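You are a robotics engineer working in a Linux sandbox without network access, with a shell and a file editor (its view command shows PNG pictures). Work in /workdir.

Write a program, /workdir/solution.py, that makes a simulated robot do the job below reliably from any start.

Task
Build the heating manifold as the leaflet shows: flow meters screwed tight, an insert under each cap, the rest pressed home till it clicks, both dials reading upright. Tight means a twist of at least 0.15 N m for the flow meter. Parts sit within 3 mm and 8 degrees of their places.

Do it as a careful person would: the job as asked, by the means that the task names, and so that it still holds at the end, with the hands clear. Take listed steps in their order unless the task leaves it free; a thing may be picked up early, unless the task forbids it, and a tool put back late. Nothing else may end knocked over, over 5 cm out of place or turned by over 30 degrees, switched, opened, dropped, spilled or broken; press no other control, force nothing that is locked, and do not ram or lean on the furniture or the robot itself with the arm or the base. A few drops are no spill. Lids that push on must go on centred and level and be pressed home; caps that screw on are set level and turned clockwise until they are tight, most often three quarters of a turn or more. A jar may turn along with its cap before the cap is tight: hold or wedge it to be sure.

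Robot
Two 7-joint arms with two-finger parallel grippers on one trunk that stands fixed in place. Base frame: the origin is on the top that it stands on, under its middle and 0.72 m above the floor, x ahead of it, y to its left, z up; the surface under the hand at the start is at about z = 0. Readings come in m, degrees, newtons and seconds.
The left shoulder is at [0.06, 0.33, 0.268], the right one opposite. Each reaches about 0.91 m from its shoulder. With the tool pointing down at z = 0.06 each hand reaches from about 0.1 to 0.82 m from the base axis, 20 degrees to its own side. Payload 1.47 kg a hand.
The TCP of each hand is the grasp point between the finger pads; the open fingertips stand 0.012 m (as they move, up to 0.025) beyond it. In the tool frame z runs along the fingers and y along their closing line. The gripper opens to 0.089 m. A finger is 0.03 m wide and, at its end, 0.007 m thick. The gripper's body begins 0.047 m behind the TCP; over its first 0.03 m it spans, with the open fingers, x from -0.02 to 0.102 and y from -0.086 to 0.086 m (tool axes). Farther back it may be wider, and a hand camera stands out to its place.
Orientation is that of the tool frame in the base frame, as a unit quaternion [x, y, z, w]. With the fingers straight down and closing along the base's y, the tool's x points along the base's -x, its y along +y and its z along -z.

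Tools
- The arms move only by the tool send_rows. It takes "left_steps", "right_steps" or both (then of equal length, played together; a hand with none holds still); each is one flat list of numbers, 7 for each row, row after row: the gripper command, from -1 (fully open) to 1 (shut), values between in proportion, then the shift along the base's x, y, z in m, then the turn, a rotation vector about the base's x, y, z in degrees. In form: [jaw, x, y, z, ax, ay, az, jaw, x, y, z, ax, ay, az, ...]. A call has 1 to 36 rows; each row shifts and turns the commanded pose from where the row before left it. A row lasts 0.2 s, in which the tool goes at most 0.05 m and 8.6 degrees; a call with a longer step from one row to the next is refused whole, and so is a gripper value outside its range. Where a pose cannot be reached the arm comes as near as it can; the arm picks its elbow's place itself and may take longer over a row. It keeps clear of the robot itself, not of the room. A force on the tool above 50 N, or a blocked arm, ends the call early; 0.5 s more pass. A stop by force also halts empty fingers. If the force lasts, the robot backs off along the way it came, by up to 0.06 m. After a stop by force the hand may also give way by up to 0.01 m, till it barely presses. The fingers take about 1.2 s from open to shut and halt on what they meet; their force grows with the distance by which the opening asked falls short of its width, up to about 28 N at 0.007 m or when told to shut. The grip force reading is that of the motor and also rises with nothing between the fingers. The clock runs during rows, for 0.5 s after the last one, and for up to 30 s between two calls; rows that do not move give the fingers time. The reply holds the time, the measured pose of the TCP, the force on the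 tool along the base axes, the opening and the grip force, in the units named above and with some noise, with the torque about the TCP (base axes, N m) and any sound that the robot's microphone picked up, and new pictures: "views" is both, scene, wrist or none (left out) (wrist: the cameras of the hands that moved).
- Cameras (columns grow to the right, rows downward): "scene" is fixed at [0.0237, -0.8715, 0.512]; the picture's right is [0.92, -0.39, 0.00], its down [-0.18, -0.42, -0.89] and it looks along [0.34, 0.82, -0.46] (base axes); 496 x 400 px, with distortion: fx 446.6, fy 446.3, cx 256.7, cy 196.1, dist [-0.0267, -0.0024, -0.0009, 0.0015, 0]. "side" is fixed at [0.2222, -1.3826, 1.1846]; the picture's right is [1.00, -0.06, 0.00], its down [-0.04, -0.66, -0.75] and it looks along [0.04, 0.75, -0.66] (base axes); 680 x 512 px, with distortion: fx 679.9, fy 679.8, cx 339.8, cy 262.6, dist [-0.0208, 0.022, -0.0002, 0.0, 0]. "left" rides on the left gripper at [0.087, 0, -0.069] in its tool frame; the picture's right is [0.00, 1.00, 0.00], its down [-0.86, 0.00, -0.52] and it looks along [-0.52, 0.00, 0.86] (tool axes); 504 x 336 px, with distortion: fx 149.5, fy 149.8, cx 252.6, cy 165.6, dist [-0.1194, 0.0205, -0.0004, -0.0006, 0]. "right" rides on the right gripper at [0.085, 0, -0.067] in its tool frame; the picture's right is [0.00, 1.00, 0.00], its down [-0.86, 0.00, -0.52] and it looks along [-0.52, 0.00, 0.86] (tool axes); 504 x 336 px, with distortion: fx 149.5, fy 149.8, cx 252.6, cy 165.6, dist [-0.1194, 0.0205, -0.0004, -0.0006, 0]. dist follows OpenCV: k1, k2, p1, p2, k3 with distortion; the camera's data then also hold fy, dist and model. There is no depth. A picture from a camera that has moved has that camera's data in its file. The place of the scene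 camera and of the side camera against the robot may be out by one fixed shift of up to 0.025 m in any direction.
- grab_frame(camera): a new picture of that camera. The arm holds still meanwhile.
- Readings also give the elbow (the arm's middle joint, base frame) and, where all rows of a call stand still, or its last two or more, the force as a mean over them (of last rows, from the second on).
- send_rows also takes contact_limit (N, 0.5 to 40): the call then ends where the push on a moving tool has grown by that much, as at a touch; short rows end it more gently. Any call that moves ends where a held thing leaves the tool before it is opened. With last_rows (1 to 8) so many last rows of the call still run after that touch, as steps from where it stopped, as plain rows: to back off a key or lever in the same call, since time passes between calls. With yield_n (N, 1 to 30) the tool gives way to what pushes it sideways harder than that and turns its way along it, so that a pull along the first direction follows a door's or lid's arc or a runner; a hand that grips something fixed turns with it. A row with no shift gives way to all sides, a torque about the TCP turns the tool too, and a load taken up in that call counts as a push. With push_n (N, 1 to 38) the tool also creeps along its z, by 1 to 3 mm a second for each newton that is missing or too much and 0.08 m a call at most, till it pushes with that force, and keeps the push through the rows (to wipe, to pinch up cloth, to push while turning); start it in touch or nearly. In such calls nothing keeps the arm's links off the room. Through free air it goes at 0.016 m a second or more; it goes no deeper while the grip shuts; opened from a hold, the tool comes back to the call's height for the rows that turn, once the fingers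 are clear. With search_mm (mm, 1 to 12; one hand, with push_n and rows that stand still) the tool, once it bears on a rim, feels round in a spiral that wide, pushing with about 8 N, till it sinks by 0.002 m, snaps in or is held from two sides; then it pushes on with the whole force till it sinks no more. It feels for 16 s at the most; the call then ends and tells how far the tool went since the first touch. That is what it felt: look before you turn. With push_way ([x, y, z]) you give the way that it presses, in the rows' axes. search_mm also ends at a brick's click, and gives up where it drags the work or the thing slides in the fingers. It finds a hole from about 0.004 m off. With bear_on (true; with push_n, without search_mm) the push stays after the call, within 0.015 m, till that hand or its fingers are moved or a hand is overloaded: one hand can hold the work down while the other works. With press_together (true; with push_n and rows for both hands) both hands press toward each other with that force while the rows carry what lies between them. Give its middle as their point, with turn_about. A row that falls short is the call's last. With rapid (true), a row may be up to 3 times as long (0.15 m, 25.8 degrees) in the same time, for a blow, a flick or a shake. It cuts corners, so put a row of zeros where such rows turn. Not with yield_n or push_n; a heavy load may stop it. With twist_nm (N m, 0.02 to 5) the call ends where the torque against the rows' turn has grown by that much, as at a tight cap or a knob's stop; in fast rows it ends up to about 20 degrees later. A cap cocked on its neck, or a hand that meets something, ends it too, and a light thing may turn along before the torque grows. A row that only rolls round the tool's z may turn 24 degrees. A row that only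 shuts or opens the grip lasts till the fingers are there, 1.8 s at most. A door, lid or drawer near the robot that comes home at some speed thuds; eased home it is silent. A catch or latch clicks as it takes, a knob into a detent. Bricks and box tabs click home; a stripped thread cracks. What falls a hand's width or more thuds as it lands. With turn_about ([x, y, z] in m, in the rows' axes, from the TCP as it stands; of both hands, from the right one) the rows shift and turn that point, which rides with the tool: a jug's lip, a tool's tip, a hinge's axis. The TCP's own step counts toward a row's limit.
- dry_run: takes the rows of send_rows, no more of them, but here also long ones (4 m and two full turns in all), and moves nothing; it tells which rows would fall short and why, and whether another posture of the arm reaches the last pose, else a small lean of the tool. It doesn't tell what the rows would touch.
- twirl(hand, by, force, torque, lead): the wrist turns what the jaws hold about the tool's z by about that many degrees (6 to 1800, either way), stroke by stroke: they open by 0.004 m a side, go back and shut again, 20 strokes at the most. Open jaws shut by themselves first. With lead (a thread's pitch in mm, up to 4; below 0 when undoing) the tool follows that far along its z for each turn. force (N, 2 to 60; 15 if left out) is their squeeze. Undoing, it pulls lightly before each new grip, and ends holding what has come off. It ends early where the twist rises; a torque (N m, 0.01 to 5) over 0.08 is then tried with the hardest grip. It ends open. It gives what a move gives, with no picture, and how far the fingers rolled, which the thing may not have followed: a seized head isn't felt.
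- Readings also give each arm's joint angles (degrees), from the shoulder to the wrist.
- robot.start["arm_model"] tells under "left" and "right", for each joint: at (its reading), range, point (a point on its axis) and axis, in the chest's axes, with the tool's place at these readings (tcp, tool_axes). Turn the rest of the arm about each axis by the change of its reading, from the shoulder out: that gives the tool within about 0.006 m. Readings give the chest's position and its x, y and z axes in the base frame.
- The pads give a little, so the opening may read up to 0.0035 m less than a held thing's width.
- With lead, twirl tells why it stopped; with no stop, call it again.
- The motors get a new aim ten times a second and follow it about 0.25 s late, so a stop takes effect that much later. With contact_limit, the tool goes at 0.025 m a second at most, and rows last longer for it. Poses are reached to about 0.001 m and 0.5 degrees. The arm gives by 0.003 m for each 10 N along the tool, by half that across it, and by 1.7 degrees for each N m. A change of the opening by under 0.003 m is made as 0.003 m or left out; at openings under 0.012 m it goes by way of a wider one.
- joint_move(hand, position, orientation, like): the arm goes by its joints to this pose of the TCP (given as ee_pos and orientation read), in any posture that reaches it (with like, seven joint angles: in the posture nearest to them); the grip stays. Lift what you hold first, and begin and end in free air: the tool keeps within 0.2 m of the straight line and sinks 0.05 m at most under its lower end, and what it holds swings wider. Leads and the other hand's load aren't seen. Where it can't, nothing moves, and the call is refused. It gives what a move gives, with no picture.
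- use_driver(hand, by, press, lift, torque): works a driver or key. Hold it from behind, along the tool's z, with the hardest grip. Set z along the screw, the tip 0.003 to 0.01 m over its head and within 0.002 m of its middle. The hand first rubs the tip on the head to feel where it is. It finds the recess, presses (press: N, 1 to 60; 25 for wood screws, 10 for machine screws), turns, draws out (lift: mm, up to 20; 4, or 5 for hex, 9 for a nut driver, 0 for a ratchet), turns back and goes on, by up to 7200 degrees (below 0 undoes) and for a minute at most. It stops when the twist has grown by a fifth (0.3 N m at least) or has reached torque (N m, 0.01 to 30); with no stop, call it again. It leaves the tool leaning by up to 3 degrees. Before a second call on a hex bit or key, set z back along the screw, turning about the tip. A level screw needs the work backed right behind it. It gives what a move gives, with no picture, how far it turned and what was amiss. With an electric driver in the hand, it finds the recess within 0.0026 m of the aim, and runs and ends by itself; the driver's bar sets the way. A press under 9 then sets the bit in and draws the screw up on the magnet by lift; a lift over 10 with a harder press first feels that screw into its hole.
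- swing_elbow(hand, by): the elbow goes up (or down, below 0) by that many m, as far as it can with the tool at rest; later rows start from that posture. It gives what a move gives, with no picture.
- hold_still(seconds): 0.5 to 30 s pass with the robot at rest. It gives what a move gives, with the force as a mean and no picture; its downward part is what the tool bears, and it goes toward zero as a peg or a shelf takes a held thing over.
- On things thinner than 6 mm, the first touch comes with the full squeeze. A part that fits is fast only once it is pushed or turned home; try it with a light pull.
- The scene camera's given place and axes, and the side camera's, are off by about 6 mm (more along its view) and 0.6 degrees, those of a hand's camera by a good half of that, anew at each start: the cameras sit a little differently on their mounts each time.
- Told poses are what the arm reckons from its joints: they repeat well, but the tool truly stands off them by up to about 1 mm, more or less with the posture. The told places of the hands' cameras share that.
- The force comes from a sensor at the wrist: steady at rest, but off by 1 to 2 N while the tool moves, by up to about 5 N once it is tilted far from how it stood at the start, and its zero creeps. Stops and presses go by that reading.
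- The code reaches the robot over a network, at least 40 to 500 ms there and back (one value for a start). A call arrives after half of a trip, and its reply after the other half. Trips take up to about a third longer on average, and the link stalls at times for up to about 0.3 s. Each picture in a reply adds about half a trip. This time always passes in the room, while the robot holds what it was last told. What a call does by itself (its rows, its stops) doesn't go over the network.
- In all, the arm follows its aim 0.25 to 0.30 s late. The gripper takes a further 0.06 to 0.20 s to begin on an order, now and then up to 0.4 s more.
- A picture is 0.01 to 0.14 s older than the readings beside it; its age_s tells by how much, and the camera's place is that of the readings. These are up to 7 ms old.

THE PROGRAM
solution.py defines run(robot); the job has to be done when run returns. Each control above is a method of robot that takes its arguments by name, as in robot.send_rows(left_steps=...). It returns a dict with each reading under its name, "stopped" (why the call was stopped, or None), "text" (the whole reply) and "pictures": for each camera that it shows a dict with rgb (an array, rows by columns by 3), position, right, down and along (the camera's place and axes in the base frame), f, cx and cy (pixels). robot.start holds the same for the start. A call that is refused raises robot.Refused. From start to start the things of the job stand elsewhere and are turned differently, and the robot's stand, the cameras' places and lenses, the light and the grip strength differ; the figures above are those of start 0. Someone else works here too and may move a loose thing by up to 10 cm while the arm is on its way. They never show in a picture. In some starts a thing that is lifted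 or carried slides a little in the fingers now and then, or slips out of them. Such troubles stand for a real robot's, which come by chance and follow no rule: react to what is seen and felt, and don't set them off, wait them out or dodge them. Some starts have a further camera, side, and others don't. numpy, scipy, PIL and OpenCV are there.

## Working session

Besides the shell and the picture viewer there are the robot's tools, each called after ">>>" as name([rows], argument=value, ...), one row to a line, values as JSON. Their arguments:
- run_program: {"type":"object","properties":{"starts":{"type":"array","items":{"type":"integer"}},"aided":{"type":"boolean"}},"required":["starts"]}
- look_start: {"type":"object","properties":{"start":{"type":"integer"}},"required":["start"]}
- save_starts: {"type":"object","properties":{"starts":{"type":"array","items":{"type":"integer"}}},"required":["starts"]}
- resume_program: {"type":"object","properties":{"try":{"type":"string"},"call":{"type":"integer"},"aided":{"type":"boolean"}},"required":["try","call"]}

Start 0 reads:
clock: 0.0
left_ee_pos: [0.3346, 0.2039, 0.3506]
left_orientation: [0.0, 1.0, 0.0, 0.0]
left_wrist_force: [0.0, 0.0, 0.0]
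left_torque: [0.0, 0.0, 0.0]
left_gripper_width: 0.0888
left_grasp_force: 0.0
left_joint angles: [62.8, -39.2, -25.4, 126.8, -15.7, 89.6, -137.4]
left_elbow: [0.0118, 0.472, 0.525]
right_ee_pos: [0.3844, -0.0766, 0.378]
right_orientation: [0.001, 1.0, 0.0, 0.0]
right_wrist_force: [0.0, 0.0, 0.0]
right_torque: [0.0, 0.0, 0.0]
right_gripper_width: 0.0888
right_grasp_force: 0.1
right_joint angles: [36.5, -12.2, 1.4, 105.2, 0.3, 86.9, -142.2]
right_elbow: [0.0512, -0.3351, 0.5661]
chest position: [-0.0001, 0.0001, 0.268]
chest axes: [[1.0, 0.0, 0.0], [0.0, 1.0, 0.0], [0.0, 0.0, 1.0]]
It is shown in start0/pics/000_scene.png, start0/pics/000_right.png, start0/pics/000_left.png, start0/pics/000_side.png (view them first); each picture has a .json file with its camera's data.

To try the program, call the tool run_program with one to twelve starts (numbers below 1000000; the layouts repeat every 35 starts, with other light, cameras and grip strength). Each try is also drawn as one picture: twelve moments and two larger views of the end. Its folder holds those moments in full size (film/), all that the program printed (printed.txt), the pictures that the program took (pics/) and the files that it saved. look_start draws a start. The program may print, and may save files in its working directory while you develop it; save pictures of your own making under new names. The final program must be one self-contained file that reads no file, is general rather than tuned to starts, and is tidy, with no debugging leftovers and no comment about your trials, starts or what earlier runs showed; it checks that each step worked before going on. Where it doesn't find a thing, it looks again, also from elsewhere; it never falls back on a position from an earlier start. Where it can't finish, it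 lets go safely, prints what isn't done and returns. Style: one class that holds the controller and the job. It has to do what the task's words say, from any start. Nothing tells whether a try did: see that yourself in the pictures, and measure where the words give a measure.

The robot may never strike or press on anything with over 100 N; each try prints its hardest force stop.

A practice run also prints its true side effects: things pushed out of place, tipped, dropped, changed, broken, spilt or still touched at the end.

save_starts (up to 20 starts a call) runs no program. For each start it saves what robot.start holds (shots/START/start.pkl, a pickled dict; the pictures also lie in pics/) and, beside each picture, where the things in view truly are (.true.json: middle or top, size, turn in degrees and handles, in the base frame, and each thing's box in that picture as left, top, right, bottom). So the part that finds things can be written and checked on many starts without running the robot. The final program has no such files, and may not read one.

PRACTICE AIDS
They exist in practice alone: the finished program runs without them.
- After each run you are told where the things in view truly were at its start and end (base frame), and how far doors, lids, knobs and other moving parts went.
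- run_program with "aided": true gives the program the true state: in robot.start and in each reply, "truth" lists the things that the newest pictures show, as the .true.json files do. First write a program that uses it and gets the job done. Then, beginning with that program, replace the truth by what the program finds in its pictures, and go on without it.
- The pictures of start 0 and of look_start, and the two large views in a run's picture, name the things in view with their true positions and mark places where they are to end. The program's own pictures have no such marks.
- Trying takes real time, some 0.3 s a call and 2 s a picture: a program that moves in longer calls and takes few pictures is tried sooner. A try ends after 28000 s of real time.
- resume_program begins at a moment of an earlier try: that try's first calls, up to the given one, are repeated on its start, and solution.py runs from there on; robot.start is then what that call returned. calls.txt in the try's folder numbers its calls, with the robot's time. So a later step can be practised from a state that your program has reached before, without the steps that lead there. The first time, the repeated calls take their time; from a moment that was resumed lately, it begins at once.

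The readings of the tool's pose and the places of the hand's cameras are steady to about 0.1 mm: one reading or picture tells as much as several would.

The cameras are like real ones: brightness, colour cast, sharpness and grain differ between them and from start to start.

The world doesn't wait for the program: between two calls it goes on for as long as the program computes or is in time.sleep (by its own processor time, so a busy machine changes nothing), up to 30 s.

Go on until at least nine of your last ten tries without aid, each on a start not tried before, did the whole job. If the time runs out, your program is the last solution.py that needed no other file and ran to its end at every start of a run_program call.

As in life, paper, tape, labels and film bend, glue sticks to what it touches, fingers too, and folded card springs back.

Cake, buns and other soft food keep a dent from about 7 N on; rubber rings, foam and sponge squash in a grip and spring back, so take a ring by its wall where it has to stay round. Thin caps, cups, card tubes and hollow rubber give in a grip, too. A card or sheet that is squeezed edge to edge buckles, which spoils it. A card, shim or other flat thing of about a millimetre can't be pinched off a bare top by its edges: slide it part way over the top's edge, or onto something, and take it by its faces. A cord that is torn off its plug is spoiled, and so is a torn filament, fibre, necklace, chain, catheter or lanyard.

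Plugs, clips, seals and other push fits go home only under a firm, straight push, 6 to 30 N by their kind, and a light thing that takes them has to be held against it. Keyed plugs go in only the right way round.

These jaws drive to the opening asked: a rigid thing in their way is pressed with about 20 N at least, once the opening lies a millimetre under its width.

```bash
cd /workdir; ls -laR . | head -60; cat start0/pics/*.json; nproc; free -g; python3 -V
```

```text
.:
total 16
drwxr-xr-x  4 agent agent 4096 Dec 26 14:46 .
drwxr-xr-x 22 root  root  4096 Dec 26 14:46 ..
drwxr-xr-x  2 agent agent 4096 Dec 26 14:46 pics
drwxr-xr-x  3 agent agent 4096 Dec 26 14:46 start0

./pics:
total 8
drwxr-xr-x 2 agent agent 4096 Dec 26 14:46 .
drwxr-xr-x 4 agent agent 4096 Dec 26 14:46 ..

./start0:
total 12
drwxr-xr-x 3 agent agent 4096 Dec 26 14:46 .
drwxr-xr-x 4 agent agent 4096 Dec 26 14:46 ..
drwxr-xr-x 2 agent agent 4096 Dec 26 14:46 pics

./start0/pics:
total 1284
drwxr-xr-x 2 agent agent   4096 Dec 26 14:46 .
drwxr-xr-x 3 agent agent   4096 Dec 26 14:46 ..
-rw-r--r-- 1 agent agent    276 Jan  1  1970 000_left.json
-rw-r--r-- 1 agent agent 278578 Jan  1  1970 000_left.png
-rw-r--r-- 1 agent agent    276 Jan  1  1970 000_right.json
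-rw-r--r-- 1 agent agent 234448 Jan  1  1970 000_right.png
-rw-r--r-- 1 agent agent    278 Jan  1  1970 000_scene.json
-rw-r--r-- 1 agent agent 318412 Jan  1  1970 000_scene.png
-rw-r--r-- 1 agent agent    274 Jan  1  1970 000_side.json
-rw-r--r-- 1 agent agent 450550 Jan  1  1970 000_side.png
{"position": [0.2478, 0.2048, 0.4196], "right": [0.0003, 1.0, -0.0008], "down": [0.8555, 0.0002, 0.5178], "along": [0.5178, -0.0008, -0.8555], "f": 149.5, "cx": 252.6, "cy": 165.6, "fy": 149.8, "dist": [-0.1194, 0.0205, -0.0004, -0.0006, 0], "model": "radial", "age_s": 0.048}{"position": [0.3001, -0.0767, 0.4454], "right": [0.0016, 1.0, -0.0006], "down": [0.855, -0.0011, 0.5187], "along": [0.5187, -0.0013, -0.855], "f": 149.5, "cx": 252.6, "cy": 165.6, "fy": 149.8, "dist": [-0.1194, 0.0205, -0.0004, -0.0006, 0], "model": "radial", "age_s": 0.026}{"position": [0.0237, -0.8715, 0.512], "right": [0.9225, -0.3861, 0.0], "down": [-0.1771, -0.4231, -0.8886], "along": [0.3431, 0.8197, -0.4586], "f": 446.6, "cx": 256.7, "cy": 196.1, "fy": 446.3, "dist": [-0.0267, -0.0024, -0.0009, 0.0015, 0], "model": "radial", "age_s": 0.032}{"position": [0.2222, -1.3826, 1.1846], "right": [0.9984, -0.0565, 0.0], "down": [-0.0372, -0.6561, -0.7537], "along": [0.0426, 0.7525, -0.6572], "f": 679.9, "cx": 339.8, "cy": 262.6, "fy": 679.8, "dist": [-0.0208, 0.022, -0.0002, 0.0, 0], "model": "radial", "age_s": 0.043}2
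               total        used        free      shared  buff/cache   available
Mem:               3           0           3           0           0           3
Swap:              0           0           0
Python 3.13.15
```

View /workdir/start0/pics/000_scene.png

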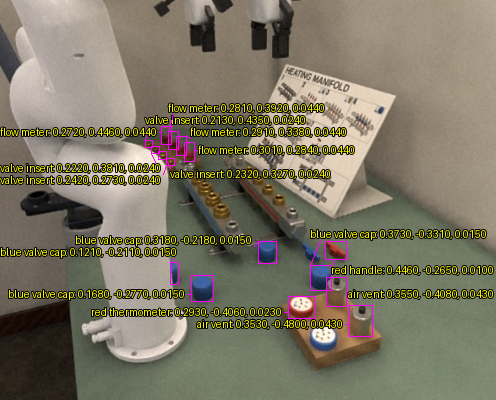

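View /workdir/start0/pics/000_right.png

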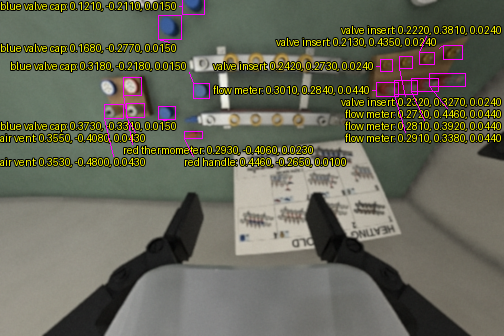

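View /workdir/start0/pics/000_left.png

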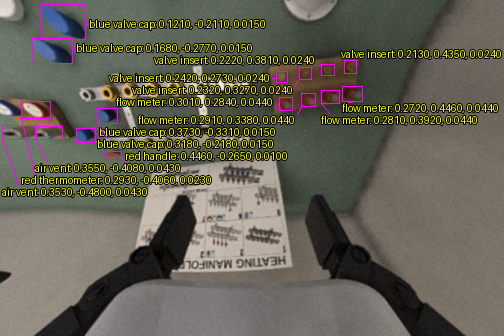

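View /workdir/start0/pics/000_side.png

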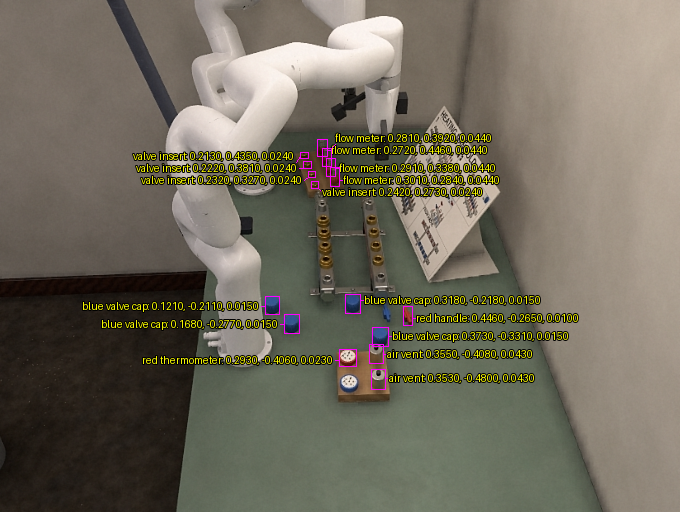

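>>> save_starts(starts=[0,1,2,3,4,5,6,7,8,9,10,11,12,13,14,15,16,17,18,19])

```text
shots/0: start.pkl, pics/000_scene.true.json, pics/000_right.true.json, pics/000_left.true.json, pics/000_side.true.json
shots/1: start.pkl, pics/000_scene.true.json, pics/000_right.true.json, pics/000_left.true.json, pics/000_side.true.json
shots/2: start.pkl, pics/000_scene.true.json, pics/000_right.true.json, pics/000_left.true.json, pics/000_side.true.json
shots/3: start.pkl, pics/000_scene.true.json, pics/000_right.true.json, pics/000_left.true.json, pics/000_side.true.json
shots/4: start.pkl, pics/000_scene.true.json, pics/000_right.true.json, pics/000_left.true.json, pics/000_side.true.json
shots/5: start.pkl, pics/000_scene.true.json, pics/000_right.true.json, pics/000_left.true.json, pics/000_side.true.json
shots/6: start.pkl, pics/000_scene.true.json, pics/000_right.true.json, pics/000_left.true.json, pics/000_side.true.json
shots/7: start.pkl, pics/000_scene.true.json, pics/000_right.true.json, pics/000_left.true.json, pics/000_side.true.json
shots/8: start.pkl, pics/000_scene.true.json, pics/000_right.true.json, pics/000_left.true.json, pics/000_side.true.json
shots/9: start.pkl, pics/000_scene.true.json, pics/000_right.true.json, pics/000_left.true.json, pics/000_side.true.json
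shots/10: start.pkl, pics/000_scene.true.json, pics/000_right.true.json, pics/000_left.true.json, pics/000_side.true.json
shots/11: start.pkl, pics/000_scene.true.json, pics/000_right.true.json, pics/000_left.true.json, pics/000_side.true.json
shots/12: start.pkl, pics/000_scene.true.json, pics/000_right.true.json, pics/000_left.true.json, pics/000_side.true.json
shots/13: start.pkl, pics/000_scene.true.json, pics/000_right.true.json, pics/000_left.true.json, pics/000_side.true.json
shots/14: start.pkl, pics/000_scene.true.json, pics/000_right.true.json, pics/000_left.true.json, pics/000_side.true.json
shots/15: start.pkl, pics/000_scene.true.json, pics/000_right.true.json, pics/000_left.true.json, pics/000_side.true.json
shots/16: start.pkl, pics/000_scene.true.json, pics/000_right.true.json, pics/000_left.true.json, pics/000_side.true.json
shots/17: start.pkl, pics/000_scene.true.json, pics/000_right.true.json, pics/000_left.true.json, pics/000_side.true.json
shots/18: start.pkl, pics/000_scene.true.json, pics/000_right.true.json, pics/000_left.true.json, pics/000_side.true.json
shots/19: start.pkl, pics/000_scene.true.json, pics/000_right.true.json, pics/000_left.true.json, pics/000_side.true.json
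```

```bash
cd /workdir; ls -R shots/0; cat shots/0/pics/000_side.true.json; echo; python3 -c "
import pickle
d=pickle.load(open('shots/0/start.pkl','rb'))
for k,v in d.items():
    if k=='pictures':
        for c,p in v.items(): print(c,{a:(b if a!='rgb' else b.shape) for a,b in p.items()})
    else: print(k,repr(v))
"; pip list 2>/dev/null
```

```text
shots/0:
pics
start.pkl

shots/0/pics:
000_left.json
000_left.png
000_left.true.json
000_right.json
000_right.png
000_right.true.json
000_scene.json
000_scene.png
000_scene.true.json
000_side.json
000_side.png
000_side.true.json
{"time_s": 0.0, "things": [{"name": "valve insert", "centre": [0.213, 0.435, 0.024], "size": [0.022, 0.022, 0.035], "yaw": -80.0, "tilt": 0, "foot_top_z": [0.006, 0.041], "box": [300, 152, 308, 158]}, {"name": "valve insert", "centre": [0.222, 0.381, 0.024], "size": [0.022, 0.022, 0.035], "yaw": -80.0, "tilt": 0, "foot_top_z": [0.006, 0.041], "box": [303, 161, 311, 168]}, {"name": "valve insert", "centre": [0.232, 0.327, 0.024], "size": [0.022, 0.022, 0.035], "yaw": -80.0, "tilt": 0, "foot_top_z": [0.006, 0.041], "box": [308, 171, 315, 177]}, {"name": "valve insert", "centre": [0.242, 0.273, 0.024], "size": [0.022, 0.022, 0.035], "yaw": -80.0, "tilt": 0, "foot_top_z": [0.006, 0.041], "box": [311, 181, 318, 188]}, {"name": "flow meter", "centre": [0.272, 0.446, 0.044], "size": [0.027, 0.027, 0.064], "yaw": -80.0, "tilt": 0, "foot_top_z": [0.012, 0.076], "box": [317, 139, 327, 156]}, {"name": "blue valve cap", "centre": [0.121, -0.211, 0.015], "size": [0.035, 0.035, 0.03], "yaw": -55.0, "tilt": 0, "foot_top_z": [0.0, 0.03], "box": [265, 296, 279, 314]}, {"name": "flow meter", "centre": [0.281, 0.392, 0.044], "size": [0.027, 0.027, 0.064], "yaw": -80.0, "tilt": 0, "foot_top_z": [0.012, 0.076], "box":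 [322, 148, 331, 166]}, {"name": "blue valve cap", "centre": [0.168, -0.277, 0.015], "size": [0.035, 0.035, 0.03], "yaw": -72.0, "tilt": 0, "foot_top_z": [0.0, 0.03], "box": [284, 314, 299, 333]}, {"name": "flow meter", "centre": [0.291, 0.338, 0.044], "size": [0.027, 0.027, 0.064], "yaw": -80.0, "tilt": 0, "foot_top_z": [0.012, 0.076], "box": [326, 158, 335, 176]}, {"name": "blue valve cap", "centre": [0.373, -0.331, 0.015], "size": [0.035, 0.035, 0.03], "yaw": -66.0, "tilt": 0, "foot_top_z": [0.0, 0.03], "box": [372, 327, 388, 346]}, {"name": "flow meter", "centre": [0.301, 0.284, 0.044], "size": [0.027, 0.027, 0.064], "yaw": -80.0, "tilt": 0, "foot_top_z": [0.012, 0.076], "box": [330, 167, 339, 186]}, {"name": "blue valve cap", "centre": [0.318, -0.218, 0.015], "size": [0.035, 0.035, 0.03], "yaw": -97.0, "tilt": 0, "foot_top_z": [0.0, 0.03], "box": [345, 294, 360, 313]}, {"name": "air vent", "centre": [0.355, -0.408, 0.043], "size": [0.029, 0.029, 0.057], "yaw": -92.0, "tilt": 0, "foot_top_z": [0.014, 0.071], "box": [369, 344, 383, 363]}, {"name": "red thermometer", "centre": [0.293, -0.406, 0.023], "size": [0.04, 0.04, 0.034], "yaw": -92.0, "tilt": 0, "foot_top_z": [0.006, 0.04], "box": [339, 349, 356, 366]}, {"name": "red handle", "centre": [0.446, -0.265, 0.01], "size": [0.056, 0.016, 0.02], "yaw": -82.0, "tilt": 0, "foot_top_z": [0.0, 0.02], "box": [403, 306, 412, 325]}, {"name": "air vent", "centre": [0.353, -0.48, 0.043], "size": [0.029, 0.029, 0.057], "yaw": -92.0, "tilt": 0, "foot_top_z": [0.014, 0.071], "box": [371, 369, 385, 389]}]}
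stopped None
text 'clock: 0.0\nleft_ee_pos: [0.3346, 0.2039, 0.3506]\nleft_orientation: [0.0, 1.0, 0.0, 0.0]\nleft_wrist_force: [0.0, 0.0, 0.0]\nleft_torque: [0.0, 0.0, 0.0]\nleft_gripper_width: 0.0888\nleft_grasp_force: 0.0\nleft_joint angles: [62.8, -39.2, -25.4, 126.8, -15.7, 89.6, -137.4]\nleft_elbow: [0.0118, 0.472, 0.525]\nright_ee_pos: [0.3844, -0.0766, 0.378]\nright_orientation: [0.001, 1.0, 0.0, 0.0]\nright_wrist_force: [0.0, 0.0, 0.0]\nright_torque: [0.0, 0.0, 0.0]\nright_gripper_width: 0.0888\nright_grasp_force: 0.1\nright_joint angles: [36.5, -12.2, 1.4, 105.2, 0.3, 86.9, -142.2]\nright_elbow: [0.0512, -0.3351, 0.5661]\nchest position: [-0.0001, 0.0001, 0.268]\nchest axes: [[1.0, 0.0, 0.0], [0.0, 1.0, 0.0], [0.0, 0.0, 1.0]]'
clock 0.0
left_ee_pos [0.3346, 0.2039, 0.3506]
left_orientation [0.0, 1.0, 0.0, 0.0]
left_wrist_force [0.0, 0.0, 0.0]
left_torque [0.0, 0.0, 0.0]
left_gripper_width 0.0888
left_grasp_force 0.0
left_joint angles [62.8, -39.2, -25.4, 126.8, -15.7, 89.6, -137.4]
left_elbow [0.0118, 0.472, 0.525]
right_ee_pos [0.3844, -0.0766, 0.378]
right_orientation [0.001, 1.0, 0.0, 0.0]
right_wrist_force [0.0, 0.0, 0.0]
right_torque [0.0, 0.0, 0.0]
right_gripper_width 0.0888
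right_grasp_force 0.1
right_joint angles [36.5, -12.2, 1.4, 105.2, 0.3, 86.9, -142.2]
right_elbow [0.0512, -0.3351, 0.5661]
chest position [-0.0001, 0.0001, 0.268]
chest axes [[1.0, 0.0, 0.0], [0.0, 1.0, 0.0], [0.0, 0.0, 1.0]]
scene {'position': array([ 0.0237, -0.8715,  0.512 ]), 'right': array([ 0.9225, -0.3861,  0.    ]), 'down': array([-0.1771, -0.4231, -0.8886]), 'along': array([ 0.3431,  0.8197, -0.4586]), 'f': 446.6, 'cx': 256.7, 'cy': 196.1, 'fy': 446.3, 'dist': array([-0.0267, -0.0024, -0.0009,  0.0015,  0.    ]), 'model': 'radial', 'age_s': 0.032, 'rgb': (400, 496, 3)}
right {'position': array([ 0.3001, -0.0767,  0.4454]), 'right': array([ 1.6e-03,  1.0e+00, -6.0e-04]), 'down': array([ 0.855 , -0.0011,  0.5187]), 'along': array([ 0.5187, -0.0013, -0.855 ]), 'f': 149.5, 'cx': 252.6, 'cy': 165.6, 'fy': 149.8, 'dist': array([-0.1194,  0.0205, -0.0004, -0.0006,  0.    ]), 'model': 'radial', 'age_s': 0.026, 'rgb': (336, 504, 3)}
left {'position': array([0.2478, 0.2048, 0.4196]), 'right': array([ 3.e-04,  1.e+00, -8.e-04]), 'down': array([8.555e-01, 2.000e-04, 5.178e-01]), 'along': array([ 5.178e-01, -8.000e-04, -8.555e-01]), 'f': 149.5, 'cx': 252.6, 'cy': 165.6, 'fy': 149.8, 'dist': array([-0.1194,  0.0205, -0.0004, -0.0006,  0.    ]), 'model': 'radial', 'age_s': 0.048, 'rgb': (336, 504, 3)}
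side {'position': array([ 0.2222, -1.3826,  1.1846]), 'right': array([ 0.9984, -0.0565,  0.    ]), 'down': array([-0.0372, -0.6561, -0.7537]), 'along': array([ 0.0426,  0.7525, -0.6572]), 'f': 679.9, 'cx': 339.8, 'cy': 262.6, 'fy': 679.8, 'dist': array([-0.0208,  0.022 , -0.0002,  0.    ,  0.    ]), 'model': 'radial', 'age_s': 0.043, 'rgb': (512, 680, 3)}
arm_model {'left': {'at': [62.76, -39.19, -25.43, 126.79, -15.72, 89.58, -137.35], 'range': [[-175.0, 175.0], [-116.0, 118.0], [-175.0, 175.0], [-3.0, 181.0], [-175.0, 175.0], [-95.0, 178.0], [-175.0, 175.0]], 'point': [[0.06, 0.33, 0.0], [0.06, 0.33, 0.0], [-0.0247, 0.4946, 0.2271], [0.0121, 0.4723, 0.2571], [0.2787, 0.2553, 0.3292], [0.2787, 0.2553, 0.3292], [0.3346, 0.2038, 0.2322]], 'axis': [[0.0, 0.0, -1.0], [0.8891, 0.4577, 0.0], [0.2892, -0.5618, -0.7751], [0.6506, 0.7093, -0.2714], [-0.7355, 0.6774, 0.0071], [0.6775, 0.7356, -0.0004], [0.0002, 0.0004, 1.0]], 'slides': [False, False, False, False, False, False, False], 'tcp': [0.3346, 0.2038, 0.0824], 'tool_axes': [[-1.0, 0.0, 0.0002], [0.0, 1.0, -0.0004], [-0.0002, -0.0004, -1.0]]}, 'right': {'at': [36.46, -12.19, 1.36, 105.24, 0.26, 86.93, -142.16], 'range': [[-175.0, 175.0], [-116.0, 118.0], [-175.0, 175.0], [-3.0, 181.0], [-175.0, 175.0], [-95.0, 178.0], [-175.0, 175.0]], 'point': [[0.06, -0.33, 0.0], [0.06, -0.33, 0.0], [0.0102, -0.3668, 0.2864], [0.0507, -0.3353, 0.2975], [0.3241, -0.123, 0.3567], [0.3241, -0.123, 0.3567], [0.3843, -0.0764, 0.2597]], 'axis': [[0.0, 0.0, 1.0], [-0.5943, 0.8043, 0.0], [-0.1699, -0.1255, 0.9774], [-0.6127, 0.7903, -0.005], [0.7893, 0.6117, -0.0532], [-0.6126, 0.7904, -0.0006], [0.0007, -0.0002, -1.0]], 'slides': [False, False, False, False, False, False, False], 'tcp': [0.3844, -0.0765, 0.1099], 'tool_axes': [[-1.0, 0.0012, -0.0007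], [0.0012, 1.0, -0.0002], [0.0007, -0.0002, -1.0]]}}
```

```bash
cd /workdir; mkdir -p w; cat > w/summ.py <<'E'
import json,glob,sys
for s in map(int,sys.argv[1:]):
    th={}
    for f in glob.glob(f'shots/{s}/pics/*.true.json'):
        d=json.load(open(f))
        for t in d['things']:
            th[(t['name'],tuple(t.get('centre',t.get('top',()))))]=t
    print('start',s,[k for k in d if k!='things'])
    for k in sorted(th):
        t=dict(th[k]);t.pop('box');print('  ',t)
E
python3 w/summ.py 0 1 2; python3 -c "
from PIL import Image
im=Image.new('RGB',(5*496,4*400))
for s in range(20):
    im.paste(Image.open(f'shots/{s}/pics/000_scene.png').resize((496,400)),((s%5)*496,(s//5)*400))
im.save('w/m.png')
im=Image.new('RGB',(5*504,4*336))
for s in range(20):
    im.paste(Image.open(f'shots/{s}/pics/000_right.png'),((s%5)*504,(s//5)*336))
im.save('w/m2.png')
"; python3 -c "
import importlib
for m in 'numpy scipy cv2 PIL matplotlib torch sklearn skimage numba mujoco'.split():
    try: print(m, importlib.import_module(m).__version__)
    except Exception as e: print(m,'no')
"; which gcc g++ cc
```

```text
start 0 ['time_s']
   {'name': 'air vent', 'centre': [0.353, -0.48, 0.043], 'size': [0.029, 0.029, 0.057], 'yaw': -92.0, 'tilt': 0, 'foot_top_z': [0.014, 0.071]}
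   {'name': 'air vent', 'centre': [0.355, -0.408, 0.043], 'size': [0.029, 0.029, 0.057], 'yaw': -92.0, 'tilt': 0, 'foot_top_z': [0.014, 0.071]}
   {'name': 'blue valve cap', 'centre': [0.121, -0.211, 0.015], 'size': [0.035, 0.035, 0.03], 'yaw': -55.0, 'tilt': 0, 'foot_top_z': [0.0, 0.03]}
   {'name': 'blue valve cap', 'centre': [0.168, -0.277, 0.015], 'size': [0.035, 0.035, 0.03], 'yaw': -72.0, 'tilt': 0, 'foot_top_z': [0.0, 0.03]}
   {'name': 'blue valve cap', 'centre': [0.318, -0.218, 0.015], 'size': [0.035, 0.035, 0.03], 'yaw': -97.0, 'tilt': 0, 'foot_top_z': [0.0, 0.03]}
   {'name': 'blue valve cap', 'centre': [0.373, -0.331, 0.015], 'size': [0.035, 0.035, 0.03], 'yaw': -66.0, 'tilt': 0, 'foot_top_z': [0.0, 0.03]}
   {'name': 'flow meter', 'centre': [0.272, 0.446, 0.044], 'size': [0.027, 0.027, 0.064], 'yaw': -80.0, 'tilt': 0, 'foot_top_z': [0.012, 0.076]}
   {'name': 'flow meter', 'centre': [0.281, 0.392, 0.044], 'size': [0.027, 0.027, 0.064], 'yaw': -80.0, 'tilt': 0, 'foot_top_z': [0.012, 0.076]}
   {'name': 'flow meter', 'centre': [0.291, 0.338, 0.044], 'size': [0.027, 0.027, 0.064], 'yaw': -80.0, 'tilt': 0, 'foot_top_z': [0.012, 0.076]}
   {'name': 'flow meter', 'centre': [0.301, 0.284, 0.044], 'size': [0.027, 0.027, 0.064], 'yaw': -80.0, 'tilt': 0, 'foot_top_z': [0.012, 0.076]}
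   {'name': 'red handle', 'centre': [0.446, -0.265, 0.01], 'size': [0.056, 0.016, 0.02], 'yaw': -82.0, 'tilt': 0, 'foot_top_z': [0.0, 0.02]}
   {'name': 'red thermometer', 'centre': [0.293, -0.406, 0.023], 'size': [0.04, 0.04, 0.034], 'yaw': -92.0, 'tilt': 0, 'foot_top_z': [0.006, 0.04]}
   {'name': 'valve insert', 'centre': [0.213, 0.435, 0.024], 'size': [0.022, 0.022, 0.035], 'yaw': -80.0, 'tilt': 0, 'foot_top_z': [0.006, 0.041]}
   {'name': 'valve insert', 'centre': [0.222, 0.381, 0.024], 'size': [0.022, 0.022, 0.035], 'yaw': -80.0, 'tilt': 0, 'foot_top_z': [0.006, 0.041]}
   {'name': 'valve insert', 'centre': [0.232, 0.327, 0.024], 'size': [0.022, 0.022, 0.035], 'yaw': -80.0, 'tilt': 0, 'foot_top_z': [0.006, 0.041]}
   {'name': 'valve insert', 'centre': [0.242, 0.273, 0.024], 'size': [0.022, 0.022, 0.035], 'yaw': -80.0, 'tilt': 0, 'foot_top_z': [0.006, 0.041]}
start 1 ['time_s']
   {'name': 'air vent', 'centre': [0.343, -0.553, 0.043], 'size': [0.029, 0.029, 0.057], 'yaw': -122.0, 'tilt': 0, 'foot_top_z': [0.014, 0.071]}
   {'name': 'air vent', 'centre': [0.381, -0.492, 0.043], 'size': [0.029, 0.029, 0.057], 'yaw': -122.0, 'tilt': 0, 'foot_top_z': [0.014, 0.071]}
   {'name': 'blue valve cap', 'centre': [0.179, -0.211, 0.015], 'size': [0.035, 0.035, 0.03], 'yaw': -110.0, 'tilt': 0, 'foot_top_z': [0.0, 0.03]}
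   {'name': 'blue valve cap', 'centre': [0.229, -0.377, 0.015], 'size': [0.035, 0.035, 0.03], 'yaw': -62.0, 'tilt': 0, 'foot_top_z': [0.0, 0.03]}
   {'name': 'blue valve cap', 'centre': [0.293, -0.375, 0.015], 'size': [0.035, 0.035, 0.03], 'yaw': -87.0, 'tilt': 0, 'foot_top_z': [0.0, 0.03]}
   {'name': 'blue valve cap', 'centre': [0.324, -0.26, 0.015], 'size': [0.035, 0.035, 0.03], 'yaw': -86.0, 'tilt': 0, 'foot_top_z': [0.0, 0.03]}
   {'name': 'flow meter', 'centre': [0.378, 0.182, 0.044], 'size': [0.027, 0.027, 0.064], 'yaw': -123.0, 'tilt': 0, 'foot_top_z': [0.012, 0.076]}
   {'name': 'flow meter', 'centre': [0.408, 0.229, 0.044], 'size': [0.027, 0.027, 0.064], 'yaw': -123.0, 'tilt': 0, 'foot_top_z': [0.012, 0.076]}
   {'name': 'flow meter', 'centre': [0.438, 0.275, 0.044], 'size': [0.027, 0.027, 0.064], 'yaw': -123.0, 'tilt': 0, 'foot_top_z': [0.012, 0.076]}
   {'name': 'flow meter', 'centre': [0.467, 0.321, 0.044], 'size': [0.027, 0.027, 0.064], 'yaw': -123.0, 'tilt': 0, 'foot_top_z': [0.012, 0.076]}
   {'name': 'red handle', 'centre': [0.36, -0.346, 0.01], 'size': [0.056, 0.016, 0.02], 'yaw': -82.0, 'tilt': 0, 'foot_top_z': [0.0, 0.02]}
   {'name': 'red thermometer', 'centre': [0.329, -0.459, 0.023], 'size': [0.04, 0.04, 0.034], 'yaw': -122.0, 'tilt': 0, 'foot_top_z': [0.006, 0.04]}
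   {'name': 'valve insert', 'centre': [0.328, 0.214, 0.024], 'size': [0.022, 0.022, 0.035], 'yaw': -123.0, 'tilt': 0, 'foot_top_z': [0.006, 0.041]}
   {'name': 'valve insert', 'centre': [0.357, 0.261, 0.024], 'size': [0.022, 0.022, 0.035], 'yaw': -123.0, 'tilt': 0, 'foot_top_z': [0.006, 0.041]}
   {'name': 'valve insert', 'centre': [0.387, 0.307, 0.024], 'size': [0.022, 0.022, 0.035], 'yaw': -123.0, 'tilt': 0, 'foot_top_z': [0.006, 0.041]}
   {'name': 'valve insert', 'centre': [0.417, 0.354, 0.024], 'size': [0.022, 0.022, 0.035], 'yaw': -123.0, 'tilt': 0, 'foot_top_z': [0.006, 0.041]}
start 2 ['time_s']
numpy 2.3.5
scipy 1.16.1
cv2 4.12.0
PIL 12.3.0
matplotlib no
torch no
sklearn no
skimage no
numba no
mujoco 3.10.0Traceback (most recent call last):
  File "/workdir/w/summ.py", line 10, in <module>
    t=dict(th[k]);t.pop('box');print('  ',t)
                  ~~~~~^^^^^^^
KeyError: 'box'
which: no gcc in (/usr/local/sbin:/usr/local/bin:/usr/sbin:/usr/bin:/sbin:/bin)
which: no g++ in (/usr/local/sbin:/usr/local/bin:/usr/sbin:/usr/bin:/sbin:/bin)
which: no cc in (/usr/local/sbin:/usr/local/bin:/usr/sbin:/usr/bin:/sbin:/bin)
```

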